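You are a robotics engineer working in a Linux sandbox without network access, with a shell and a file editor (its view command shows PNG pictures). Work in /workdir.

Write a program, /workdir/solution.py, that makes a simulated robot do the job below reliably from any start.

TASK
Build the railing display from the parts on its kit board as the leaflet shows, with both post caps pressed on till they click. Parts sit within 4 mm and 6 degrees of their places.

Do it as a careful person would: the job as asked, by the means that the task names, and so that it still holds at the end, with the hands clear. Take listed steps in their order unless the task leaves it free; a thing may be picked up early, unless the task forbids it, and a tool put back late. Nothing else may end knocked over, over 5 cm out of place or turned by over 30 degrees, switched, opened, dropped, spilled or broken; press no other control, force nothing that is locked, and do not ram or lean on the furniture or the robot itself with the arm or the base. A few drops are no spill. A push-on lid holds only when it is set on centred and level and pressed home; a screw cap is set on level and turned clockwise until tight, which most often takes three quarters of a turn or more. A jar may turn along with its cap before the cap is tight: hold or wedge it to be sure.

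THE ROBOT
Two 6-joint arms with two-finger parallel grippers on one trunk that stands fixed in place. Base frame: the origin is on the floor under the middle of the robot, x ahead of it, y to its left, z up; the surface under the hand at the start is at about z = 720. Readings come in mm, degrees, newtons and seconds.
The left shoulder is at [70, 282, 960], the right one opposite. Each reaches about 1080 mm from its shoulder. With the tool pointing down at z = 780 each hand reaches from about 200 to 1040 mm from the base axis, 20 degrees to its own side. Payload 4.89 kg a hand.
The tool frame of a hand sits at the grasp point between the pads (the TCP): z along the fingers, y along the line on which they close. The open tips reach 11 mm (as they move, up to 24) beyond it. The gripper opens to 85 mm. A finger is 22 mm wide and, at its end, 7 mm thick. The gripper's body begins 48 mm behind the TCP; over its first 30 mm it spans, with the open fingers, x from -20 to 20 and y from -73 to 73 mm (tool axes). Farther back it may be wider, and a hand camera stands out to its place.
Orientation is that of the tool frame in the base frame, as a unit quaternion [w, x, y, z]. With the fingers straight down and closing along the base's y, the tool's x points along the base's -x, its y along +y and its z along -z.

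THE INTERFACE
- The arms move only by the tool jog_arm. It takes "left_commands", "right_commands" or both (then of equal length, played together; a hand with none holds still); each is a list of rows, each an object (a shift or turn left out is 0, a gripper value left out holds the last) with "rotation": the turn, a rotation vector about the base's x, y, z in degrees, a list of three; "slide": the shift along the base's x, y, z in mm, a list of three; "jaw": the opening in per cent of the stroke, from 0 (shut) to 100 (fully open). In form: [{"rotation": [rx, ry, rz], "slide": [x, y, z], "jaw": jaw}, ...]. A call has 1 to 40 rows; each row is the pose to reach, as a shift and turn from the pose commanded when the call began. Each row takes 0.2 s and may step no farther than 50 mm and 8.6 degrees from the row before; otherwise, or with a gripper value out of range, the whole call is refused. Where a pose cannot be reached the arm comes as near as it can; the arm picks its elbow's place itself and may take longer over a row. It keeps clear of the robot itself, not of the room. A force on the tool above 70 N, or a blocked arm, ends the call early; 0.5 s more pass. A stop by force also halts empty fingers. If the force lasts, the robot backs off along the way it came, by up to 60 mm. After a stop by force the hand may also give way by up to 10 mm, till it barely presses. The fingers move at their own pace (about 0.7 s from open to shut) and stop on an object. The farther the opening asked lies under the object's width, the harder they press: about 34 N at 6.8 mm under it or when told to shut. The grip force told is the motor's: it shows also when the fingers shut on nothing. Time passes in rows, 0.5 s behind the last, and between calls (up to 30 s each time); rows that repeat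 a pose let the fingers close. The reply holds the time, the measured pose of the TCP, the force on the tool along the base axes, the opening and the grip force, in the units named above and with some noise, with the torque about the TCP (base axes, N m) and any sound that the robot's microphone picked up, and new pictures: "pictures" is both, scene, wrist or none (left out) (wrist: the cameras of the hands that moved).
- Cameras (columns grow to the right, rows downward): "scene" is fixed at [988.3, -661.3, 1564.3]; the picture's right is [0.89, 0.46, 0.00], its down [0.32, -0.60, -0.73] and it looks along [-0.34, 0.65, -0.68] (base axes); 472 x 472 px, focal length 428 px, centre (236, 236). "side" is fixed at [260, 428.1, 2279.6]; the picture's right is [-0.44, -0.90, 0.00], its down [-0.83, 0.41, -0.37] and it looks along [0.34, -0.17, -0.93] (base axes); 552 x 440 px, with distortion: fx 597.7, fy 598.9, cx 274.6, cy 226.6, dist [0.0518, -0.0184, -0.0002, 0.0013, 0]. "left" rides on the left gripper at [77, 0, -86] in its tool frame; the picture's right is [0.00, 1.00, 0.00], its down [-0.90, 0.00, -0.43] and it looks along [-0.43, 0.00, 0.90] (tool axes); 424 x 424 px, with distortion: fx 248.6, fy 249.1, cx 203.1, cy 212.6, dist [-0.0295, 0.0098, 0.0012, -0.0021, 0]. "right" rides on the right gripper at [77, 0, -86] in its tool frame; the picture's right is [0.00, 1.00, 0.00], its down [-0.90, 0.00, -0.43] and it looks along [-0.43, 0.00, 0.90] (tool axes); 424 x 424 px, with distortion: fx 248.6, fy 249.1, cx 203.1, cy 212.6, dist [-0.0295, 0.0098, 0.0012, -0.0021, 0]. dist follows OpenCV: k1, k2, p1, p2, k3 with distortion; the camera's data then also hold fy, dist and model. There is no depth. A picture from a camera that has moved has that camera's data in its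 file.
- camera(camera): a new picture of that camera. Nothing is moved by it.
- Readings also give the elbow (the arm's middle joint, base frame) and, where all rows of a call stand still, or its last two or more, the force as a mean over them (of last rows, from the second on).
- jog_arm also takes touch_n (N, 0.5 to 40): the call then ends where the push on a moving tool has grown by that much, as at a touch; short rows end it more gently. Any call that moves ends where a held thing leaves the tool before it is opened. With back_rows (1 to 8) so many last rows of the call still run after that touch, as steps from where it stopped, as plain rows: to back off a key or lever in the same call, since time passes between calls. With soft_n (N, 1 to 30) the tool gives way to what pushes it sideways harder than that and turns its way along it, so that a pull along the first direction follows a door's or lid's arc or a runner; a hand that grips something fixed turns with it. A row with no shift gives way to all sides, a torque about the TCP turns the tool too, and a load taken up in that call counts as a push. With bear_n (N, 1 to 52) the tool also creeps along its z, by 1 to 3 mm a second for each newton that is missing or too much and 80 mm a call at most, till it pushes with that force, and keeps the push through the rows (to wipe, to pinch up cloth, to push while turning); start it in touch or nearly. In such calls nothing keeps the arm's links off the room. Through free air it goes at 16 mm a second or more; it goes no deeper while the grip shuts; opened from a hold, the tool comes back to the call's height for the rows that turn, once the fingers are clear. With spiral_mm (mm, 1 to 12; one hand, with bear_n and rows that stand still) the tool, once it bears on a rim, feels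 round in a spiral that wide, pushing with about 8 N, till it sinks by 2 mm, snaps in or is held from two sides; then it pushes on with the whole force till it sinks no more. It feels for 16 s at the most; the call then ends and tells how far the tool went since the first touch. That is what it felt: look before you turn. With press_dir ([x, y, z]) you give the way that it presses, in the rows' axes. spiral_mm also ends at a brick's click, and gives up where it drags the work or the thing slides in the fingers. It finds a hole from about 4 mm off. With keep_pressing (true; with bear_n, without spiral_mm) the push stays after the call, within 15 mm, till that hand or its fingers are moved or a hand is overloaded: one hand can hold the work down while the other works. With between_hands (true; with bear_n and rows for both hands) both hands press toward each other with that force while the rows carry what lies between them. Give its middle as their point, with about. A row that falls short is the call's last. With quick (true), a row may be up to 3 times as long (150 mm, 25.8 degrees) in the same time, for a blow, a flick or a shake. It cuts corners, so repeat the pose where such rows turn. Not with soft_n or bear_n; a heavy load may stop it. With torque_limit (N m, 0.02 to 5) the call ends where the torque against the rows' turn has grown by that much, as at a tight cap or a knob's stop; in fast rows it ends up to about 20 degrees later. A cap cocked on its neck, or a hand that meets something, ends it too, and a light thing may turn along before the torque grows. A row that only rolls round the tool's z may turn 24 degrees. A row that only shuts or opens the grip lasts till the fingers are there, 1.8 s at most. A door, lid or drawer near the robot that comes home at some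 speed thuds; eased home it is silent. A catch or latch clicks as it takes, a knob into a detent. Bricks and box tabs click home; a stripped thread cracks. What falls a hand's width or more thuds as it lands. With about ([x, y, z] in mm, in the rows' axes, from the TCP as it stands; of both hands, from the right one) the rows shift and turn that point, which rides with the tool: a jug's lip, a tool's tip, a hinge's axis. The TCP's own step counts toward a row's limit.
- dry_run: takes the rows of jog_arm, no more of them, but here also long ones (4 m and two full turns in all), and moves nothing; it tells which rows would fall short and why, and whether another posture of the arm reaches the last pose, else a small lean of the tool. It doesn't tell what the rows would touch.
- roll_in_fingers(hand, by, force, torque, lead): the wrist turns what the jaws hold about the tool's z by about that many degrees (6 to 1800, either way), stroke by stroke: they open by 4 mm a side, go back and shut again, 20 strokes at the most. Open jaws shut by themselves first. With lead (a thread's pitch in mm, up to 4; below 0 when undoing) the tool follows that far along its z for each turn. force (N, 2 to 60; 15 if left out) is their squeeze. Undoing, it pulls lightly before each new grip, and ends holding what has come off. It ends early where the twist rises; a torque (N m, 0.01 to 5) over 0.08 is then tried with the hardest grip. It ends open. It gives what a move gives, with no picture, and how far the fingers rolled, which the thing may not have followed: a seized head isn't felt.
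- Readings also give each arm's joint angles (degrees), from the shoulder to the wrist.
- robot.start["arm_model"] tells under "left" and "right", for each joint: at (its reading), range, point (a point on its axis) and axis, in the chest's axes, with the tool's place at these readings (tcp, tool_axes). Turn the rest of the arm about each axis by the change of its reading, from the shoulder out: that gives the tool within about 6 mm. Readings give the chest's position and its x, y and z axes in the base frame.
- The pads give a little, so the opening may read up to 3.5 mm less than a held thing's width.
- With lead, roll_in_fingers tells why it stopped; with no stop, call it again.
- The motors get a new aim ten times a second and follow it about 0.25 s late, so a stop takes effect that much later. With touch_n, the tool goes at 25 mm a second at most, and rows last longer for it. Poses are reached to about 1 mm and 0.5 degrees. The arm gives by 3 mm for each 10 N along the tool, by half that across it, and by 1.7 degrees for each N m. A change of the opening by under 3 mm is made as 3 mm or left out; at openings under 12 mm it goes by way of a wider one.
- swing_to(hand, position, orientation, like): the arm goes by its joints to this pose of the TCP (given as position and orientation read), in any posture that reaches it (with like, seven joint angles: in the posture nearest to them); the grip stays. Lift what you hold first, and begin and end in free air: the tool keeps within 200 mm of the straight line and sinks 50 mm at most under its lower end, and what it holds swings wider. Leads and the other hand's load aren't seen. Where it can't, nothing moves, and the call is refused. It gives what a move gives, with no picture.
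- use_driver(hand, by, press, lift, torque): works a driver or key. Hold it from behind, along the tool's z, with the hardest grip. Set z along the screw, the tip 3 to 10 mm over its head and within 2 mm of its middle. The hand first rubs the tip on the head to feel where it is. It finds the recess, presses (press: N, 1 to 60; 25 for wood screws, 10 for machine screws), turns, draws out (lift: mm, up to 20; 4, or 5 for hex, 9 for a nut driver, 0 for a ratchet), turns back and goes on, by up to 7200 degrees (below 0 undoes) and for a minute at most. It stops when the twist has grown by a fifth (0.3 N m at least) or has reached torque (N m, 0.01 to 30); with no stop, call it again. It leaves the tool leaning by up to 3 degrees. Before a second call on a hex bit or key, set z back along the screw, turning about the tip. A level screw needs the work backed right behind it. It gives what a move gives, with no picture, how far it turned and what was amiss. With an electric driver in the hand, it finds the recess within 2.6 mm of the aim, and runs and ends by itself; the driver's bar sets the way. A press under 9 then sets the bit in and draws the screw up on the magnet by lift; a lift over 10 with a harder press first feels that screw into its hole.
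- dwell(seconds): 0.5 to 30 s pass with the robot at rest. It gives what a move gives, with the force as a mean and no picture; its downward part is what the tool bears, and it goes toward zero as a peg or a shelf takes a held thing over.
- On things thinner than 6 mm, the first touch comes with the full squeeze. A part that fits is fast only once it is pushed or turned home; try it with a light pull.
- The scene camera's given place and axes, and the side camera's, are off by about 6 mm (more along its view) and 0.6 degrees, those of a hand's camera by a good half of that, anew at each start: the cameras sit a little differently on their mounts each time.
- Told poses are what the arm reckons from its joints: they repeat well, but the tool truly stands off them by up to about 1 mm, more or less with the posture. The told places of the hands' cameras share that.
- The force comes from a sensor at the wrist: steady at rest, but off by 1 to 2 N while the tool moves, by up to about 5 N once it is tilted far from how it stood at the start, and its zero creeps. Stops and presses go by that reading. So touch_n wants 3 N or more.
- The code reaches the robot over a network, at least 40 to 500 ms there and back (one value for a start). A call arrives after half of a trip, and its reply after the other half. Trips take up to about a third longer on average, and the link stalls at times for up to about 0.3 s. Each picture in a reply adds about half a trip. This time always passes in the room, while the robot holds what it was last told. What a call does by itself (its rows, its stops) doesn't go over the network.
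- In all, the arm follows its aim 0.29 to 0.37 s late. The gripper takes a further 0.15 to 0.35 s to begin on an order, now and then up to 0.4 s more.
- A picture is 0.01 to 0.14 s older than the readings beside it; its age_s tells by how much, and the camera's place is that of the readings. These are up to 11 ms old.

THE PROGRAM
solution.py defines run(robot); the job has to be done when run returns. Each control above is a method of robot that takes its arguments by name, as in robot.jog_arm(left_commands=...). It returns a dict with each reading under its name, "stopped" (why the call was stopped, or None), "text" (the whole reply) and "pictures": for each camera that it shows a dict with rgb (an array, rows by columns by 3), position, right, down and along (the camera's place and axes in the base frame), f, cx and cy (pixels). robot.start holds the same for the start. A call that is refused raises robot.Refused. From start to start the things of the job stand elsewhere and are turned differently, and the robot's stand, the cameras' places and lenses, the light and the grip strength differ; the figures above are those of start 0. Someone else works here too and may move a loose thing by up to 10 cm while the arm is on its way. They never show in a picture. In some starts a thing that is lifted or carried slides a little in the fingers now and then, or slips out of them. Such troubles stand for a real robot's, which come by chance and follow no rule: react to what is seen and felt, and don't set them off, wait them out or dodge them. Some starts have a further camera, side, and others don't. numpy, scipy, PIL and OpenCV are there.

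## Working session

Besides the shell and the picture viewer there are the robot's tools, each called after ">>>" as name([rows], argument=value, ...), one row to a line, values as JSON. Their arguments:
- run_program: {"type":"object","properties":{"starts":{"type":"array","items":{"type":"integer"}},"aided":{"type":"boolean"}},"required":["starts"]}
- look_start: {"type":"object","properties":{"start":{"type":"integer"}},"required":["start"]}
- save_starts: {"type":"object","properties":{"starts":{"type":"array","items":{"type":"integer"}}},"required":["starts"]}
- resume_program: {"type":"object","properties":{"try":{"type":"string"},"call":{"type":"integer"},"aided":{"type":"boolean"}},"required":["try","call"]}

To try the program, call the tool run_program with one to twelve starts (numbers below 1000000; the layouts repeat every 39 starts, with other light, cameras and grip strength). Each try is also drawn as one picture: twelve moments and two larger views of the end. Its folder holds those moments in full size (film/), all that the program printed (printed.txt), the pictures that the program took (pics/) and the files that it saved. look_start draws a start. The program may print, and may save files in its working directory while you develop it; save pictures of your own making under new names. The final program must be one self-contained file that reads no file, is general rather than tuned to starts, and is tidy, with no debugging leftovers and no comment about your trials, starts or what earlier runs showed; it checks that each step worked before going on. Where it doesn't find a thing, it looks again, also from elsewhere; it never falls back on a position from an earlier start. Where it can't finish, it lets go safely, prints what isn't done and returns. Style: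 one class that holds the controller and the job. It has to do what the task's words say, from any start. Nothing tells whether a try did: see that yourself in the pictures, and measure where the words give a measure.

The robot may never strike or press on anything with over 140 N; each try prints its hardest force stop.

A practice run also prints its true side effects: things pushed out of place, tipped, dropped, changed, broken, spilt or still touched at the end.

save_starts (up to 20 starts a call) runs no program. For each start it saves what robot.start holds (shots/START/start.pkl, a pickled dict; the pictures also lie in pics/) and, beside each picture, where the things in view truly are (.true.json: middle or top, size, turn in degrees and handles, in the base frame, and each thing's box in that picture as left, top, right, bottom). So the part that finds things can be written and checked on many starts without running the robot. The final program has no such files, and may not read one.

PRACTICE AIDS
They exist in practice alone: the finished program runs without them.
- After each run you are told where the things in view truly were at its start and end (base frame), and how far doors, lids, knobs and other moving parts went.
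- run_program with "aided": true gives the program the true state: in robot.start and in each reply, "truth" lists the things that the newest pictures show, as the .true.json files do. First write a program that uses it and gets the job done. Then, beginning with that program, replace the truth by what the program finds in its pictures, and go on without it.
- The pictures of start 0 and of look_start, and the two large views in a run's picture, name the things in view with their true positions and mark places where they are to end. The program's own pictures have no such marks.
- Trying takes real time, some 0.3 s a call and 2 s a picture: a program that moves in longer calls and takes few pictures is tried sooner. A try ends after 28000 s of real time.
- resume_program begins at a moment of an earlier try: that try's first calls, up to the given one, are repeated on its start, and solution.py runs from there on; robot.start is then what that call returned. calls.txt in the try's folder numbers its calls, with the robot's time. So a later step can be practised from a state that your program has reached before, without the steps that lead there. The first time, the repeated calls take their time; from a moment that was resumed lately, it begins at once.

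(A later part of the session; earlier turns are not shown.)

```bash
cd /workdir && sed -n 1,340p src/f_job.py
```

```text
from e_plan import *  # BUILD


# ---------------------------------------------------------------------------- the job

PARKED = {"left": pose((520, 450, 1100), DOWN), "right": pose((480, -400, 1150), DOWN)}
# Where the hands look from: the TCP in site axes, its heading and its forward pitch.
SURVEY = {"left": [(-90, -100, 340, -35, 15), (-140, 130, 340, 0, 0), (-70, 170, 330, 45, 20), (-10, 390, 330, 70, 0),
                   (-130, 480, 330, 0, 0), (-50, 510, 320, -70, 5)],
          "right": [(-140, -480, 380, 0, 0), (-90, -400, 380, -70, 5), (-60, -530, 380, 75, 0), (10, -420, 360, 10, 20),
                    (-130, -230, 350, 0, 5), (-40, -170, 350, 20, 30)]}
IN_HAND, AS_SEEN = np.array([6, 0.8, 6, 0.6, 7, 0.6]), np.array([2, 2, 2, 1.5, 1.5, 2])
SETBACKS, ROUNDS, EXCHANGE_COST = 8, 100, 3.0
SEATED, IN_PLACE = 2.5, 4.5


class Setback(Exception):
    """Something didn't go as planned; the step may be tried again."""


class RailingBuilder:
    """Drives the arms and the cameras through the steps of the leaflet."""

    def __init__(self, robot):
        self.robot, self.reading = robot, robot.start
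        self.mounts = {camera: Record(pose=np.eye(4)) for camera in (*HANDS, "scene")}
        self.pine = dict.fromkeys(self.mounts, PINE_TINT)
        self.steps, self.base, self.things = building_steps(), None, []
        self.load, self.grip = dict.fromkeys(HANDS), dict.fromkeys(HANDS)
        self.lost, self.setbacks, self.clicked, self.doubts = [], 0, False, []
        self.random = np.random.default_rng(0)

    # ------------------------------------------------------------------------ where things are

    @property
    def site(self):
        return self.base.pose

    def tool(self, hand):
        w, x, y, z = self.reading[hand + "_orientation"]
        return pose(self.reading[hand + "_position"], Rotation.from_quat([x, y, z, w]).as_matrix())

    def joints(self, hand):
        return np.delete(self.reading[hand + "_joint angles"], 2)

    def opening(self, hand):
        return float(np.clip(self.reading[hand + "_grip_width"], 0, STROKE))

    def gripper(self, hand):
        return gripper_solids(self.opening(hand), self.opening(hand))

    def arm(self, hand):
        return np.concatenate([placed(self.tool(hand), self.gripper(hand)), link_solids(hand, self.joints(hand))])

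    def others(self, *excepted):
        """The base, and after it all parts but the given ones."""
        return [self.base] + [thing for thing in self.things if not any(thing is other for other in excepted)]

    def scenery(self, *excepted):
        return np.concatenate([placed(self.site, ROOM), solids_of(self.others(*excepted))])

    def other_arm(self, hand):
        return padded(self.arm(OTHER[hand]), 15)

    def obstacles(self, hand):
        return np.concatenate([self.scenery(self.load[hand]), self.other_arm(hand)])

    def loose(self, model=None):
        return [thing for thing in self.things
                if not thing.seated and not thing.holder and (model is None or thing.shape is model)]

    def missing(self):
        names = [LEAFLET.name] + [step.shape.name for step in self.steps]
        for thing in self.things:
            names.remove(thing.shape.name)
        return [MODELS[name] for name in names]

    def lacks(self, model):
        return any(other is model for other in self.missing())

    def forget(self, thing):
        self.things = self.others(thing)[1:]
        self.lost.append(thing)

    def due(self, model=None):
        """The first step that is still to do, of all or of those for one kind of part."""
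        return next((step for step in self.steps if not step.thing and (model is None or step.shape is model)), None)

    def to_come(self, step=None):
        """The solids of the parts that are still to be put in, up to a step."""
        earlier = takewhile(lambda other: other is not step, self.steps)
        return solids_of([make_thing(other.shape, self.site @ other.goal) for other in earlier if not other.thing])

    def busy_hand(self):
        return next((hand for hand in HANDS if self.load[hand]), None)

    # ------------------------------------------------------------------------ moving

    def jog(self, hand, rows, **options):
        """One call of the arm; afterwards the load is where the hand is, unless it has been lost."""
        try:
            self.reading = self.robot.jog_arm(**{hand + "_commands": rows}, **options)
        except self.robot.Refused as refusal:
            raise Setback(f"a move was refused: {refusal}") from refusal
        self.clicked |= any(word in str(self.reading.get("heard")) for word in ("snap", "click"))
        thing = self.load[hand]
        if thing:
            thing.pose = self.tool(hand) @ self.grip[hand]
            if self.opening(hand) < thing.shape.size[1] - 6:
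                self.load[hand] = None
                self.forget(thing)
                raise Setback(f"the {thing.shape.name} slipped out of the fingers")
        return self.reading["stopped"]

    def play(self, hand, tools, **options):
        """Takes the tool through the poses and tells why it stopped short, if it did."""
        for first in range(0, len(tools), 40):
            twists = [twist_between(self.tool(hand), tool).tolist() for tool in tools[first:first + 40]]
            stopped = self.jog(hand, [{"slide": twist[:3], "rotation": twist[3:]} for twist in twists], **options)
            if stopped:
                return stopped
        return None

    def slide(self, hand, tool, step=20, **options):
        return self.play(hand, straight(self.tool(hand), tool, step), **options)

    def set_jaw(self, hand, opening):
        self.jog(hand, [{"jaw": 100 * opening / STROKE}])

    def route(self, hand, tool, more=np.zeros((0, 16))):
        joints, room = solve_arm(hand, tool)
        body = self.gripper(hand)
        if self.load[hand]:
            body = np.concatenate([body, placed(self.grip[hand], self.load[hand].shape.solids)])
        ground = placed(self.site, block((*TABLE_LOW, 0), (*TABLE_HIGH, 50))[None])
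        groups = [self.scenery(self.load[hand]), self.other_arm(hand), ground, more]
        return plan_travel(hand, self.joints(hand), joints, body, groups) if room > -8 else None

    def follow(self, hand, route):
        if route is None:
            raise Setback(f"there is no clear way for the {hand} hand")
        rows = np.concatenate([eased_rows(hand, start, end) for start, end in zip(route, route[1:])])
        stopped = self.play(hand, rows)
        if not stopped and norm(twist_between(self.tool(hand), rows[-1])) > 2.5:
            stopped = self.slide(hand, rows[-1])
        if stopped or norm(twist_between(self.tool(hand), rows[-1])) > 5:
            raise Setback(f"the {hand} hand fell short: {stopped}")

    def travel(self, hand, tool):
        """Takes a hand to a pose; if the other one bars the way, that one is parked first."""
        route = self.route(hand, tool)
        if route is None:
            self.follow(OTHER[hand], self.route(OTHER[hand], PARKED[OTHER[hand]]))
            route = self.route(hand, tool)
        self.follow(hand, route)

    def park(self, hand):
        if norm(twist_between(self.tool(hand), PARKED[hand])) > 10:
            self.travel(hand, PARKED[hand])

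    # ------------------------------------------------------------------------ looking

    def view(self, camera, picture=None):
        """A new picture, ready for fitting."""
        picture = picture or self.robot.camera(camera=camera)["pictures"][camera]
        robot = np.concatenate([self.arm(hand)[:8 if hand == camera else None] for hand in HANDS])
        view = make_view(picture, camera, self.mounts[camera], robot)
        if self.base:
            balance(view, self.site, solids_of(self.others(), "shade"), self.pine[camera])
            self.pine[camera] = view.pine
        return view

    def look_at(self, hand, points, distance, apart, more=np.zeros((0, 16))):
        """Moves a free hand to where its camera sees the points, and not along the directions in apart."""
        target = points.mean(0)
        tools, eyes = viewpoints(target, distance + np.array([0, 50, 100, 160, 240]))
        joints, room = solve_arm(hand, tools)
        tools, eyes, joints = tools[room > 5], eyes[room > 5], joints[room > 5]
        obstacles = np.concatenate([self.obstacles(hand), more])
        free = clearance(hand, tools, self.gripper(hand), obstacles, TRAVEL_MARGINS + 6) > 0
        tools, eyes, joints = tools[free], eyes[free], joints[free]
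        screens = np.concatenate([solids_of(self.others(), "shade"), placed(self.site, ROOM), self.arm(OTHER[hand])])
        rays = unit(target - eyes)
        costs = (3 * np.mean([hidden(eyes, point, screens) for point in points], 0) + norm(eyes - target, axis=1) / 250
                 + np.abs(joints - self.joints(hand)).max(1) / 250 + np.abs(angle_between(rays, -UP) - 40) / 60
                 + sum(np.maximum(rays @ unit(ray), 0) ** 4 for ray in apart))
        for best in costs.argsort()[:4]:
            route = self.route(hand, tools[best], more)
            if route is not None:
                self.follow(hand, route)
                return self.view(hand)
        return None

    def find_base(self):
        """Finds the base in the first pictures or, failing that, with the hands held out elsewhere."""
        views = [self.view(camera, self.robot.start["pictures"].get(camera)) for camera in self.mounts]
        for place in ((640, 230, 1130), (640, 430, 1130), (560, 60, 1150), None):
            base = search_base(views)
            if base.support > 0.55:
                self.base = base
                return
            if place:
                self.slide("left", pose(place, DOWN), 30)
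                views = [self.view(camera) for camera in self.mounts]
        raise Setback("the display's base is nowhere to be seen")

    def survey(self, shift=(0, 0, 0), turn=0):
        """Pictures of the whole table from both hands, which stay above all that may stand on it."""
        unseen = placed(self.site, block((*TABLE_LOW, 0), (*TABLE_HIGH, 245))[None])
        views = []
        for hand in HANDS:
            self.park(OTHER[hand])
            self.set_jaw(hand, STROKE)
            for *place, heading, pitch in SURVEY[hand]:
                tool = self.site @ pose(np.add(place, shift), rot("z", heading + turn) @ rot("y", -pitch) @ DOWN)
                homeward = unit((np.diag(MIRROR[hand])[:3] * SHOULDER - tool[:3, 3]) * (1, 1, 0))
                tools = pose(np.outer(np.arange(0, 400, 10), homeward)) @ tool
                free = clearance(hand, tools, self.gripper(hand), self.obstacles(hand), TRAVEL_MARGINS + 15) > 0
                tool = tools[(free & (solve_arm(hand, tools)[1] > 6)).argmax()]
                route = self.route(hand, tool, unseen)
                if route is not None:
                    self.follow(hand, route)
                    views.append(self.view(hand))
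        return views

    def calibrate(self, views, reaches):
        """Fits the base, the parts and the cameras' mounts together."""
        unknowns = [free_pose(self.base, RESTING)]
        unknowns[0].start = pose((0, 0, TABLE_Z + BOARD_THICKNESS - self.site[2, 3])) @ self.site
        unknowns += [free_pose(thing, LOOSE) for thing in self.things]
        errors = [unknown(self.mounts[hand], "pose", MOUNT_ERROR, (0, 0, 0)) for hand in HANDS]
        errors += [unknown(view, "drift", ARM_ERROR, view.told[:3, 3]) for view in views]
        for error in errors:
            error.start = np.eye(4)
        fit(views, self.others(), unknowns + errors, [], reaches)

    def take_stock(self):
        """Finds the base and every part, and calibrates the hand cameras on them."""
        self.find_base()
        views = self.survey()
        self.calibrate(views, COARSE_TO_FINE)
        self.search(views)
        self.calibrate(views, FINE)
        if self.missing():
            self.find_missing()

    def search(self, views, lost=None, **stretch):
        """Adds to the known parts those missing ones that the pictures show.

        Balusters are looked for in their rack first, and a lost part under where it last was.
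        """
        if self.lacks(LEAFLET):
            self.things += search_leaflet(views, self.site, self.others())
        for y in HOLES:
            if self.lacks(BALUSTER):
                frame = self.site @ pose((*RACK_MIDDLE + (0, y), 0))
                thing = best_fit(views, BALUSTER, [frame], self.others(), np.array([2, 2, 0.5, 1, 1, 1]), FINE)
                if merit(thing) > 0.55 and thing.seen > 40 and clash(thing, self.site, self.things) < 30:
                    self.things.append(thing)
        if lost and self.lacks(lost.shape):
            thing = best_fit(views, lost.shape, pose(np.outer(np.arange(12, -160, -12), UP)) @ lost.pose, self.others())
            if merit(thing) > 0.62 and thing.seen > 40 and clash(thing, self.site, self.others()) < 30:
                self.things.append(thing)
        self.things += search([model for model in self.missing() if model is not LEAFLET],
                              views, self.site, self.others(), **stretch)

    def search_round(self, lost):
        """Looks from three sides at the stretch of the table where a part was lost."""
        spot = np.clip(apply(inverse(self.site), middle_of(lost))[:2], TABLE_LOW + 40, TABLE_HIGH - 40)
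        points = apply(self.site, circle(90, 30, spot, 8))
        unseen = placed(self.site, block((*spot - 200, 0), (*spot + 200, 230))[None])
        hand = "left" if spot[1] > -200 else "right"
        self.park(OTHER[hand])
        self.set_jaw(hand, STROKE)
        views = []
        for _ in range(3):
            views += filter(None, [self.look_at(hand, points, 370, [view.told[:3, 2] for view in views], unseen)])
        if views:
            self.review(views)
            self.search(views, lost, low=np.maximum(spot - 220, TABLE_LOW - 20), high=np.minimum(spot + 220, TABLE_HIGH))

    def search_table(self):
        """Checks the known parts and looks for the missing ones all over the table, from new places."""
        views = self.survey(self.random.uniform((-35, -45, 0), (35, 45, 20)), self.random.uniform(-30, 30))
        self.review(views)
        self.search(views)

    def find_missing(self):
        """Looks for parts where they were lost, and then everywhere."""
        for _ in range(3):
            if self.lost and self.missing():
                self.search_round(self.lost.pop(0))
        for _ in range(2):
            if self.missing():
                self.search_table()
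        self.lost = []

    def review(self, views, wanted=None):
        """Fits the loose parts anew and strikes off those that have left; a wanted part must show clearly."""
        for thing in self.loose():
            check = best_fit(views, thing.shape, [thing.pose], self.others(thing), AS_SEEN, (6, 4, 3, 2))
            least_seen, least_merit = (25, TRUSTED) if thing is wanted and not self.setbacks else (50, 0.3)
            if check.seen > least_seen and merit(check) < least_merit:
                self.forget(thing)
            elif check.seen > 50 and merit(check) > TRUSTED:
                thing.pose = check.pose

    def measure(self, views, thing, belief):
        """Fits a part together with the seated ones, so that errors of the arms and cameras cancel."""
        near = [other for other in self.others(thing)[1:] if other.seated]
        unknowns = [belief] + [free_pose(other, NEARLY) for other in near]
        unknowns += [unknown(view, "drift", ARM_ERROR, view.told[:3, 3]) for view in views]
        fit(views, [thing, self.base, *near], unknowns, self.others(thing, *near)[1:], FINE)

    def measure_grip(self, hand, views):
        """Finds out how the load sits in the fingers."""
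        thing, tool = self.load[hand], self.tool(hand)
        others = self.others(thing)

        def belief(item):
            return free_pose(item, IN_HAND, tool[:3, :3], apply(inverse(item.pose), tool[:3, 3] + 8 * tool[:3, 2]))

        def fitted(twist):
            rival = make_thing(thing.shape, tool @ nudge(self.grip[hand], np.array(twist, float), 8 * UP))
            fit(views, [rival], [belief(rival)], others)
            return rival

        best = fitted(np.zeros(6))
        if merit(best) < 0.55:
            slips = [(x, 0, z, 0, turn, 0) for x, z, turn in product((-8, 0, 8), (-8, 0, 8), (-24, -12, 0, 12, 24))]
            slips += [(x, 0, 0, 0, 0, 0) for x in range(-108, 109, 12) if abs(x) < thing.shape.size[0] / 2]
            best = likeliest([best, *map(fitted, slips)])
        if merit(best) > 0.35:
            thing.pose = best.pose
            self.measure(views, thing, belief(thing))
            self.grip[hand] = inverse(tool) @ thing.pose

    # ------------------------------------------------------------------------ choosing

    def ways(self, step):
```

```bash
cd /workdir && sed -n 341,666p src/f_job.py
```

```text
        return [way_poses(step, self.site, way) for way in step.ways]

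    def leeway(self):
        """How far the margins of a plan may be cut; it grows with each setback."""
        return min(0.3 * self.setbacks, 0.9)

    def stage_values(self, model, thing=None):
        """Places where a part can wait for its step, what each costs to go on from, and what each grasp costs then."""
        step, grasps = self.due(model), grasps_of(model.name)
        obstacles = np.concatenate([self.scenery(thing), self.to_come(step)])
        frames = stages(model, self.site, obstacles)
        onward = direct = np.array([grasp_costs(hand, model, grasps, self.ways(step), obstacles, True, self.leeway()).costs
                                    for hand in HANDS])
        table = np.array([[grasp_costs(hand, model, grasps, [lifted(frame)], obstacles).costs for hand in HANDS]
                          for frame in frames]).reshape(len(frames), *direct.shape)
        for _ in range(3):
            values = (table + grasps.costs + onward).min((1, 2)) + EXCHANGE_COST
            staged = (table + values[:, None, None]).min(0, initial=np.inf)
            onward = np.minimum(direct, staged)
        return frames, values, staged

    def pick_costs(self, thing, hand, around):
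        return grasp_costs(hand, thing.shape, grasps_of(thing.shape.name), [way_out(thing, around)], around, False, self.leeway())

    def choose_pick(self, things, step=None):
        """The part, hand and grasp that do a step most easily, or else lead to a place to set the part down."""
        model = things[0].shape
        grasps, obstacles = grasps_of(model.name), self.scenery(*things)
        picks = [(thing, index, self.pick_costs(thing, hand, self.scenery(thing)))
                 for thing in things for index, hand in enumerate(HANDS)]
        own_costs = grasps.costs + 0.15 * self.setbacks * self.random.random(len(grasps.costs))

        def cheapest(onward):
            totals = np.array([pick.costs + own_costs + onward[index] + index for _, index, pick in picks])
            row, grasp = np.unravel_index(totals.argmin(), totals.shape)
            thing, index, pick = picks[row]
            return (thing, HANDS[index], pick.twin[grasp] @ grasps.frames[grasp]) if totals.min() < np.inf else None

        choice = step and cheapest([grasp_costs(hand, model, grasps, self.ways(step), obstacles, True, self.leeway()).costs
                                    for hand in HANDS])
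        return choice or cheapest(self.stage_values(model)[2])

    def is_handy(self, thing):
        """Whether a part lies clear of the display to be, and can still be taken when its turn comes."""
        if not thing.handy:
            around = np.concatenate([self.scenery(*self.loose()), self.to_come(self.due(thing.shape))])
            thing.handy = (gaps(placed(thing.pose, thing.shape.solids), self.to_come()).min() > 12
                           and any(self.pick_costs(thing, hand, around).costs.min() < np.inf for hand in HANDS))
        return thing.handy

    def next_pick(self, step):
        """What to take next: a part that must be moved early, the step's part, or one that hems that in."""
        wanted = self.loose(step.shape)
        rest = [thing for thing in self.loose() if thing.shape is not step.shape and thing.shape is not LEAFLET]
        early = [thing for thing in rest if not self.is_handy(thing)]
        close = [thing for thing in rest if gaps(solids_of([thing]), solids_of(wanted)).min() < 35]
        for things, aim in [([thing], None) for thing in early] + [(wanted, step)] + [([thing], None) for thing in close]:
            choice = self.choose_pick(things, aim)
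            if choice:
                return choice
        raise Setback("no hand can take it where it lies")

    def rate_grip(self, hand, ways, flips=False):
        """How well the load can be taken along the ways as it is held."""
        thing, frame = self.load[hand], inverse(self.grip[hand])
        grasp = Record(frames=frame[None], contacts=frame[None, :3, 3], spreads=np.array([9.0]))
        return grasp_costs(hand, thing.shape, grasp, ways, self.scenery(thing), flips, 1.2)

    def present_cost(self, hand, way):
        thing = self.load[hand]
        return way_costs(hand, thing.shape, inverse(self.grip[hand])[None], way, self.scenery(thing), 2.0)[0]

    # ------------------------------------------------------------------------ handling

    def pick(self, thing, hand, grasp):
        """Takes a part, after a last look at it, and lifts it."""
        narrow, wide = jaw_widths(thing.shape)
        back = pose((0, 0, -BACK_OFF))
        self.park(OTHER[hand])
        self.set_jaw(hand, wide)
        self.travel(hand, thing.pose @ grasp @ back)
        self.review([self.view(hand)], thing)
        if self.lost:
            raise Setback(f"the {self.lost[0].shape.name} is no longer where it was")
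        tool = thing.pose @ grasp
        self.slide(hand, tool @ pose((0, 0, -BACK_OFF + 15)))
        if self.slide(hand, tool, 5, touch_n=6):
            self.slide(hand, tool @ back)
            self.forget(thing)
            raise Setback(f"the fingers met something on their way to the {thing.shape.name}")
        self.set_jaw(hand, 0)
        if not -4.5 < self.opening(hand) - narrow < 3:
            self.set_jaw(hand, wide)
            self.slide(hand, tool @ back)
            self.forget(thing)
            raise Setback(f"the fingers missed the {thing.shape.name}")
        self.load[hand], self.grip[hand], thing.holder = thing, inverse(grasp), hand
        rise = way_out(thing, self.scenery(thing))[1, 2, 3] - thing.pose[2, 3]
        self.slide(hand, pose(rise * UP) @ self.tool(hand), 10)
        self.measure_grip(hand, [self.view(hand)])

    def carry(self, hand, frame, step=20, **options):
        """Moves the load straight to a pose."""
        path = straight(self.load[hand].pose, frame, step)
        return self.play(hand, path @ inverse(self.grip[hand]), **options)

    def release(self, hand):
        thing = self.load[hand]
        self.load[hand] = thing.holder = None
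        self.set_jaw(hand, jaw_widths(thing.shape)[1])
        self.slide(hand, self.tool(hand) @ pose((0, 0, -BACK_OFF)), 12)

    def relabel(self, hand, twin):
        """Swaps the load's axes for an equal set, so that it has to go to the way's poses themselves."""
        self.grip[hand] = self.grip[hand] @ inverse(twin)
        self.load[hand].pose = self.tool(hand) @ self.grip[hand]

    def set_down(self, hand):
        """Puts the load where it is best taken from later or, failing that, on any free place."""
        thing = self.load[hand]
        self.park(OTHER[hand])
        frames, values, _ = self.stage_values(thing.shape, thing)
        ratings = [self.rate_grip(hand, [lifted(frame)]) for frame in frames]
        totals = np.minimum(values, 100) + [rating.costs[0] for rating in ratings]
        totals += self.setbacks * self.random.random(len(totals))
        if not np.isfinite(totals).any():
            raise Setback(f"there is no place to set the {thing.shape.name} down")
        frame, above = lifted(frames[totals.argmin()])
        self.relabel(hand, ratings[totals.argmin()].twin[0])
        self.travel(hand, above @ inverse(self.grip[hand]))
        self.measure_grip(hand, [self.view(hand)])
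        self.carry(hand, pose(12 * UP) @ frame)
        self.carry(hand, pose(-6 * UP) @ frame, 1.5, touch_n=4)
        self.release(hand)
        thing.pose, thing.handy = frame, True
        self.review([self.view(hand)], thing)

    def aim(self, hand, frame):
        """Corrects the load's pose till the readings show it there."""
        for _ in range(3):
            error = twist_between(self.load[hand].pose, frame)
            if norm(error[:2]) < 0.3 and abs(error[2]) < 1 and norm(error[3:]) < 0.15:
                break
            self.carry(hand, frame, 5)

    def lower(self, hand, end, push):
        """Lowers the load by touch, feeling round where it catches; tells how far above the end it stays."""
        axis = end[:3, 2]

        def height():
            return (self.load[hand].pose[:3, 3] - end[:3, 3]) @ axis

        for feel in (True, True, True, False):
            depths, length = [1.8], height() + 1.5
            while depths[-1] < length:
                depths.append(min(depths[-1] + (4.5 if 12 < depths[-1] < length - 10 else 1.8), length))
            self.play(hand, pose(-np.outer(depths, axis)) @ self.tool(hand), touch_n=push, soft_n=3)
            if feel and height() > SEATED:
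                self.jog(hand, [{}] * 3, bear_n=push, spiral_mm=3, press_dir=(-axis).tolist())
            if height() < SEATED:
                break
        return height()

    def watch(self, hand, way):
        """Brings the other hand to where its camera sees the load meet its place; tells if it got there."""
        model = self.load[hand].shape
        tools = way @ inverse(self.grip[hand])
        tools = np.concatenate([tools, tools[:1] @ pose((0, 0, -BACK_OFF))])
        swept = np.concatenate([solids.reshape(-1, 16) for solids in (
            placed(tools, self.gripper(hand)), link_solids(hand, solve_arm(hand, tools)[0]), placed(way, model.solids))])
        points = np.concatenate([corners(model, way[1], 0), corners(model, way[0], 0.5)])
        own_ray = points.mean(0) - apply(tools[1], CAMERA_PLACE)
        return self.look_at(OTHER[hand], points, 130 + 0.6 * model.size.max(), [own_ray, -own_ray], padded(swept, 15))

    def insert(self, hand, step, way):
        """Takes the load along its way into its place, and back out again if it doesn't go in."""
        thing = self.load[hand]
        self.travel(hand, way_poses(step, self.site, way)[-1] @ inverse(self.grip[hand]))
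        cameras = HANDS if self.watch(hand, way_poses(step, self.site, way)) else [hand]
        passed, self.clicked = [], False
        try:
            for stop in range(len(way) - 1, 0, -1):
                if passed and self.carry(hand, way_poses(step, self.site, way)[stop], 4.5, touch_n=14):
                    raise Setback("it met something on its way in")
                self.measure_grip(hand, [self.view(camera) for camera in cameras])
                frames = way_poses(step, self.site, way)
                if self.present_cost(hand, frames[:stop + 1]) == np.inf:
                    raise Setback("it has shifted in the fingers")
                self.aim(hand, frames[stop])
                passed.append(self.tool(hand))
            left = self.lower(hand, frames[0], step.push)
            if left > SEATED:
                if step.inside and self.setbacks and abs(left - step.inside.shape.size[2]) < 4:
                    step.inside.thing.seated, step.inside.thing = False, None
                raise Setback(f"it stuck {left:.1f} mm above its place")
        except Setback:
            for tool in passed[::-1] if self.load[hand] else []:
                self.slide(hand, tool, 6)
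            raise
        self.release(hand)
        thing.pose = seat(step, self.site)
        if step.shape is CAP:
            self.press(hand, thing)
        self.inspect(step, thing, [self.view(camera) for camera in cameras])

    def press(self, hand, cap):
        """Presses on the middle of a cap with shut fingers till it clicks."""
        tools = fingertip_poses(apply(cap.pose, CAP.size * UP))
        above = pose(25 * UP) @ tools
        joints, room = solve_arm(hand, above)
        obstacles = np.concatenate([self.scenery(cap), self.other_arm(hand)])
        fits = (clearance(hand, tools, gripper_solids(0, 0), obstacles, CLOSE_MARGINS) > 0) & (room > 0)
        costs = angle_between(tools[:, :3, 2], -UP) + np.abs(joints - self.joints(hand)).max(1) / 2 + 60 / (1 + np.abs(room))
        best = np.where(fits, costs, np.inf).argmin()
        self.set_jaw(hand, 0)
        self.travel(hand, above[best])
        self.slide(hand, pose(-4 * UP) @ tools[best], 2.5, touch_n=6)
        for force in (40, 52, 52):
            if not self.clicked:
                self.jog(hand, [{}] * 12, bear_n=force, press_dir=[0, 0, -1])
        self.slide(hand, above[best], 8)
        self.set_jaw(hand, STROKE)

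    def inspect(self, step, thing, views):
        """Counts a step as done if the pictures show its part in its place; looks from elsewhere if they don't."""
        goal = seat(step, self.site)
        for hand in (*HANDS, None):
            raised = pose(np.outer((0, 8, 16, 24), UP)) @ goal
            thing.pose = best_fit(views, step.shape, raised, self.others(thing), AS_SEEN, FINE).pose
            self.measure(views, thing, free_pose(thing, AS_SEEN))
            shown = merit(thing) > TRUSTED and thing.seen > 20
            if not hand or shown and misfit(thing, goal) < IN_PLACE:
                break
            self.set_jaw(hand, STROKE)
            views += filter(None, [self.look_at(hand, corners(step.shape, goal), 220, [view.told[:3, 2] for view in views])])
        if step.shape is CAP and self.clicked:
            thing.pose = goal
        elif not shown:
            self.forget(thing)
            raise Setback("it isn't to be seen in its place")
        elif misfit(thing, goal) > IN_PLACE:
            raise Setback("it sits askew")
        elif step.shape is CAP and not self.setbacks:
            raise Setback("it didn't click")
        elif step.shape is CAP:
            self.doubts.append("a cap sits on its post, but was not heard to click")
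        thing.seated, step.thing = True, thing

    # ------------------------------------------------------------------------ the whole job

    def advance(self, step):
        """Moves one part: into the step's place, or to where it waits for a better grasp or a later step."""
        if not self.busy_hand():
            if self.setbacks in (3, 6):
                self.search_table()
            if self.lost or self.lacks(step.shape):
                self.find_missing()
                for thing in self.loose(step.shape):
                    if step.shape is not CAP and misfit(thing, seat(step, self.site)) < IN_PLACE:
                        thing.seated, step.thing = True, thing
                        return
            if not self.loose(step.shape):
                self.setbacks += SETBACKS // 2
                raise Setback("it is nowhere to be seen")
            self.pick(*self.next_pick(step))
        hand = self.busy_hand()
        rating = self.load[hand].shape is step.shape and self.rate_grip(hand, self.ways(step), True)
        if rating and rating.costs[0] < np.inf:
            self.relabel(hand, rating.twin[0])
            self.insert(hand, step, step.ways[rating.way[0]])
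        else:
            self.set_down(hand)

    def build(self):
        """Takes the steps in their order, till all are done or one has failed too often."""
        self.take_stock()
        for _ in range(ROUNDS):
            step = self.due()
            if not step or self.setbacks >= SETBACKS:
                break
            try:
                self.advance(step)
            except Setback as trouble:
                print(f"{step.shape.name}: {trouble}; trying again")
                self.setbacks += 1
            if step.thing:
                self.setbacks = 0

    def check_display(self):
        """A last look at the whole display, for parts that have left their places since they were put in."""
        done = [step for step in self.steps if step.thing]
        points = apply(self.site, ring(20, POST_Y, 150))
        views = []
        for hand in HANDS:
            views += filter(None, [self.look_at(hand, points, 400, [view.told[:3, 2] for view in views])])
        for step in done:
            check = best_fit(views, step.shape, [step.thing.pose], self.others(step.thing), AS_SEEN, FINE)
            if check.seen > 50 and (merit(check) < 0.3 or misfit(check, self.site @ step.goal) > 1.5 * IN_PLACE):
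                self.doubts.append(f"a {step.shape.name} no longer shows in its place")

    def let_go(self):
        """Sets down what a hand still holds; where there is no free place, on what is below it."""
        for self.setbacks in range(3):
            with suppress(Setback):
                if self.busy_hand():
                    self.set_down(self.busy_hand())
        hand = self.busy_hand()
        if hand:
            depth = self.load[hand].pose[2, 3] - TABLE_Z + self.load[hand].shape.size.max()
            self.slide(hand, pose(-depth * UP) @ self.tool(hand), 5, touch_n=5)
            self.release(hand)

    def run(self):
        """Does the job, clears the hands away and tells what isn't done."""
        for stage in (self.build, self.let_go, self.check_display, *(partial(self.park, hand) for hand in HANDS)):
            try:
                if self.base or stage == self.build:
                    stage()
            except Setback as trouble:
                print(trouble)
        undone = [f"a {step.shape.name} is not put in" for step in self.steps if not step.thing] + self.doubts
        print("Not done: " + "; ".join(undone) if undone else "The railing display is built and both caps have clicked.")


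def run(robot):
    RailingBuilder(robot).run()
```

```bash
cd /workdir && cat src/c_vision.py
```

```text
from b_parts import *  # BUILD


# ---------------------------------------------------------------------------- pictures

TABLE_Z = 720.0
PINE_TINT = np.array([4.8, 0.23, 0.40])
OPPONENTS = np.array([[0.33, 0.34, 0.33], [0.8, 0.0, -0.8], [0.5, -1.0, 0.5]], np.float32)
COARSE_TO_FINE, FINE = (9, 6, 4, 3, 2, 2), (4, 3, 2, 2)

# Standard deviations of a pose before it is fitted: three shifts, then three turns.
LOOSE = np.array([15, 15, 8, 12, 12, 12.0])
RESTING = np.array([10, 10, 0.3, 0.05, 0.05, 10.0])
NEARLY = np.array([0.8, 0.8, 0.6, 0.1, 0.1, 0.2])
FIXED = np.array([0.1, 0.1, 0.1, 0.01, 0.01, 0.02])
ARM_ERROR = np.array([0.7, 0.7, 0.5, 0.06, 0.06, 0.06])
MOUNT_ERROR = np.array([4, 4, 4, 0.5, 0.5, 0.5])


def make_thing(model, frame, holder=None):
    return Record(shape=model, pose=frame, holder=holder, seated=False, handy=False, support=0.0, tint=0.0, seen=0.0)


def make_view(picture, hand, mount, robot):
    """A picture with its camera, the mount's correction and the robot's solids at that time."""
    left, _, right = np.linalg.svd(np.array([picture["right"], picture["down"], picture["along"]]).T)
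    rgb = picture["rgb"].astype(np.float32)
    logs = np.log(cv2.GaussianBlur(rgb, (0, 0), 0.9) + 2)
    return Record(
        hand=hand, mount=mount, robot=robot, told=pose(picture["position"], left @ right), drift=np.eye(4),
        focus=np.array([picture["f"], picture.get("fy", picture["f"])]),
        centre=np.array([picture["cx"], picture["cy"]]), lens=np.array(picture.get("dist", np.zeros(5))),
        size=np.array(rgb.shape[1::-1]), shades=cv2.GaussianBlur(255 * (rgb / 255) ** 0.8 @ OPPONENTS.T, (0, 0), 0.6),
        tints=np.dstack([logs[..., 1], logs[..., 0] - logs[..., 1], logs[..., 1] - logs[..., 2]]),
        pine=PINE_TINT, classes=None)


def camera_pose(view):
    return view.drift @ view.told @ view.mount.pose


def project(view, camera, points):
    """Pixels of points, and whether they fall inside the picture."""
    local = (points - camera[:3, 3]) @ camera[:3, :3]
    depth = np.maximum(local[..., 2], 5)
    x, y = local[..., 0] / depth, local[..., 1] / depth
    square = np.minimum(x * x + y * y, 2.5)
    k1, k2, p1, p2, k3 = view.lens
    bulge = 1 + square * (k1 + square * (k2 + square * k3))
    pixels = np.stack([x * bulge + 2 * p1 * x * y + p2 * (square + 2 * x * x),
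                       y * bulge + 2 * p2 * x * y + p1 * (square + 2 * y * y)], -1) * view.focus + view.centre
    return pixels, (depth > 20) & (pixels > 4).all(-1) & (pixels < view.size - 5).all(-1)


def sample(image, pixels, method=cv2.INTER_LINEAR):
    pixels = pixels.astype(np.float32)
    return cv2.remap(image, pixels[..., 0], pixels[..., 1], method, borderMode=cv2.BORDER_REPLICATE)


def balance(view, site, scenery, fallback):
    """Takes the kit board's colour in this picture as the reference for all other colours."""
    grid = np.array(list(product(np.linspace(-0.9, 0.9, 14), np.linspace(-0.97, 0.97, 40))))
    points = apply(site, np.c_[BOARD_MIDDLE + BOARD_HALF * grid, np.ones(len(grid))])
    camera = camera_pose(view)
    pixels, inside = project(view, camera, points)
    inside[inside] = ~hidden(points[inside], camera[:3, 3], np.concatenate([scenery, view.robot]))
    view.pine, view.classes = fallback, None
    if inside.sum() >= 25:
        view.pine = np.median(sample(view.tints, pixels[None, inside])[0], 0)


def colour_classes(view):
    """How well each pixel goes with each of the kit's colours, from 0 to 1."""
    if view.classes is None:
        light, red, yellow = np.moveaxis((view.tints - view.pine).astype(np.float32), -1, 0)

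        def ramp(value, no, yes):
            return np.clip((value - no) / (yes - no), 0, 1)

        grey = ramp(red, 0.2, 0.1) * ramp(light, -1.2, -0.8)
        view.classes = [
            grey * ramp(yellow + 0.45 * red, -0.05, -0.17),
            ramp(light, -0.6, -1.0) * ramp(red - 0.3 * yellow, 0.38, 0.22),
            ramp(red + yellow, 0.35, 0.55) * ramp(red, 0.15, 0.28) * ramp(yellow, 0.0, 0.12),
            grey * ramp(yellow + 0.45 * red, -0.02, -0.12),
            ramp(red, 0.0, 0.1) * ramp(red, 0.42, 0.3) * ramp(yellow, -0.2, -0.08) * ramp(yellow, 0.35, 0.22)
            * ramp(light, -0.1, -0.3) * ramp(light, -1.3, -1.0),
            ramp(np.hypot(red, yellow), 0.22, 0.1) * ramp(light, -0.8, -0.4)]
    return view.classes


def class_at(view, colours, pixels):
    """For rows of pixels, how well each row goes with the colour that is expected of it."""
    values = np.zeros(pixels.shape[:2], np.float32)
    for colour in np.unique(colours):
        values[colours == colour] = sample(colour_classes(view)[colour], pixels[colours == colour])
    return values


# ---------------------------------------------------------------------------- fitting models


def visible_edges(view, thing, scenery):
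    """The edge samples of a thing that this view shows, with their weights and outward sides."""
    model, camera = thing.shape, camera_pose(view)
    local = inverse(thing.pose) @ camera
    pixels, shown = project(view, local, model.points)
    sight = local[:3, 3] - model.points
    distance = norm(sight, axis=1)
    normal = unit(np.cross(sight, model.tangents))
    widths = np.einsum("nij,nj->ni", model.across, normal) * (1, -1) * (view.focus[0] / distance)[:, None]
    facing = widths > 0
    outline = facing[:, 0] != facing[:, 1]
    shown &= np.where(model.smooth, outline, facing.any(1))
    shown &= np.abs(np.sum(sight * model.tangents, 1)) < 0.96 * distance
    index = np.nonzero(shown)[0]
    solids = np.concatenate([placed(thing.pose, model.shade), scenery, view.robot])
    index = index[~hidden(apply(thing.pose, model.points[index]), camera[:3, 3], solids)]
    narrowest = np.where(facing, widths, np.inf).min(1)
    weight = np.where(model.smooth, 1.0, np.clip(narrowest / 3, 0.15, 1)) * np.where(outline, 1.0, 0.6)
    inward = np.where(facing[:, :1], normal, -normal)
    return Record(index=index, weight=weight[index], outline=outline[index], inward=inward[index])


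def match_edges(view, thing, edges, reach):
    """Looks across each model edge for the picture's edge, up to reach pixels away."""
    model = thing.shape
    local = inverse(thing.pose) @ camera_pose(view)
    points = model.points[edges.index]
    pixels = project(view, local, points)[0]
    along = unit(project(view, local, points + 0.3 * model.tangents[edges.index])[0] - pixels)
    normal = along[:, ::-1] * (1, -1)
    normal *= np.sign(np.sum(normal * (project(view, local, points + 0.3 * edges.inward)[0] - pixels), 1))[:, None]
    steps = np.arange(-2 * reach - 4, 2 * reach + 5) / 2
    line = pixels[:, None] + normal[:, None] * steps[:, None]
    profile = sum(sample(view.shades, line + k * along[:, None], cv2.INTER_CUBIC) for k in (-1.5, 0, 1.5)) / 3
    slope = norm(profile[:, 4:-2] - profile[:, 2:-4], axis=2)
    tint = class_at(view, model.colours[edges.index], line)
    inner, outer = tint[:, 8:], tint[:, :-8]
    likely = 0.5 + inner * np.where(edges.outline[:, None], 1.3 - outer, 0.5)
    middle, steps = slope[:, 1:-1], steps[4:-4]
    peak = (middle >= slope[:, :-2]) & (middle > slope[:, 2:]) & (middle > 2)
    merit = peak * np.sqrt(np.minimum(middle, 30)) * likely * np.exp(-0.5 * (steps / (0.6 * reach)) ** 2)
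    rows, best = np.arange(len(points)), merit.argmax(1)
    before, top, after = slope[rows, best], slope[rows, best + 1], slope[rows, best + 2]
    offset = steps[best] + np.clip(0.25 * (before - after) / np.minimum(before - 2 * top + after, -1e-6), -0.3, 0.3)
    strength = np.where(peak[rows, best], np.minimum(top / 9, 1), 0)
    return Record(points=points, normal=normal, target=pixels + normal * offset[:, None], offset=offset,
                  weight=edges.weight * strength, tint=inner[:, 2 * reach])


def edge_equations(view, thing, match):
    """Misses in pixels, the points, and how each miss changes as its point moves."""
    camera = camera_pose(view)
    points = apply(thing.pose, match.points)
    local = (points - camera[:3, 3]) @ camera[:3, :3]
    pull = match.normal * view.focus / local[:, 2:]
    pull = np.c_[pull, -np.sum(pull * local[:, :2], 1) / local[:, 2]] @ camera[:3, :3].T
    return np.sum((project(view, camera, points)[0] - match.target) * match.normal, 1), points, pull


def unknown(owner, field, sigma, pivot, axes=np.eye(3)):
    """A pose to be fitted, with how far it may be from its present value along the given axes."""
    start = getattr(owner, field)
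    scale = np.kron(np.eye(2), axes.T) / sigma[:, None]
    return Record(owner=owner, field=field, start=start, pivot=np.asarray(pivot, float), belief=scale.T @ scale)


def free_pose(thing, sigma, axes=np.eye(3), pivot=None):
    item = unknown(thing, "pose", sigma, thing.shape.middle if pivot is None else pivot, axes)
    if thing.shape.name in ("support", "baluster"):
        item.belief[3:, 3:] += 100 * np.outer(thing.pose[:3, 2], thing.pose[:3, 2])
    return item


def fit(views, things, unknowns, others, reaches=COARSE_TO_FINE):
    """Adjusts poses of things, drifts of views and camera mounts till models and pictures agree.

    The other things only hide what is behind them.  Leaves on each thing how well it fits.
    """
    slot = {id(item.owner): 6 * i for i, item in enumerate(unknowns)}
    pairs = []
    for level, reach in enumerate(reaches):
        if level in (0, len(reaches) - 3):
            pairs = edge_pairs(views, things, others)
        matches = [match_edges(view, thing, edges, reach) for view, thing, edges in pairs]
        for _ in range(2):
            matrix, vector = np.zeros((6 * len(unknowns),) * 2), np.zeros(6 * len(unknowns))
            pivots = [apply(getattr(item.owner, item.field), item.pivot) for item in unknowns]
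            for i, item in enumerate(unknowns):
                part = slice(6 * i, 6 * i + 6)
                matrix[part, part] = item.belief
                vector[part] = item.belief @ twist_between(item.start, getattr(item.owner, item.field), item.pivot)
            for (view, thing, _), match in zip(pairs, matches):
                miss, points, pull = edge_equations(view, thing, match)
                told = view.drift @ view.told
                movers = [(thing, points, pull), (view, points, -pull),
                          (view.mount, apply(inverse(told), points), -pull @ told[:3, :3])]
                columns, slopes = [], []
                for owner, where, way in movers:
                    if id(owner) in slot:
                        first = slot[id(owner)]
                        columns += range(first, first + 6)
                        slopes += [way, np.radians(np.cross(where - pivots[first // 6], way))]
                if columns:
                    slopes = np.hstack(slopes)
                    weighted = slopes.T * (match.weight / (1 + (miss / (0.22 * reach)) ** 2))
                    matrix[np.ix_(columns, columns)] += weighted @ slopes
                    vector[columns] += weighted @ miss
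            step = -np.linalg.solve(matrix, vector).reshape(-1, 6)
            for item, twist, pivot in zip(unknowns, step, pivots):
                setattr(item.owner, item.field, nudge(getattr(item.owner, item.field), twist, pivot))
    judge(pairs, things)


def solids_of(things, field="solids"):
    return np.concatenate([np.zeros((0, 16))] + [placed(thing.pose, getattr(thing.shape, field)) for thing in things])


def edge_pairs(views, things, others):
    pairs = []
    for thing in things:
        scenery = solids_of([other for other in [*things, *others] if other is not thing], "shade")
        for view in views:
            edges = visible_edges(view, thing, scenery)
            if len(edges.index) >= 6:
                pairs.append((view, thing, edges))
    return pairs


def judge(pairs, things, slack=0.8):
    """Notes on each thing how much of it was seen, and how well edges and colours bear it out."""
    for thing in things:
        totals = np.zeros(3)
        for view, owner, edges in pairs:
            if owner is thing:
                match = match_edges(view, thing, edges, max(2, int(2 * slack)))
                totals += (edges.weight.sum(), match.weight @ np.exp(-0.5 * (match.offset / slack) ** 2),
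                           edges.weight @ match.tint)
        thing.seen, (thing.support, thing.tint) = totals[0], totals[1:] / (totals[0] + 5)


def merit(thing):
    return thing.support * min(1.0, 0.4 + thing.tint)


def likeliest(rivals):
    """Of rival fits, the one with the most edges that are borne out nearly as well as the best one's."""
    par = 0.72 * max(map(merit, rivals))
    return max(rivals, key=lambda rival: (merit(rival) - par) * rival.seen)
```

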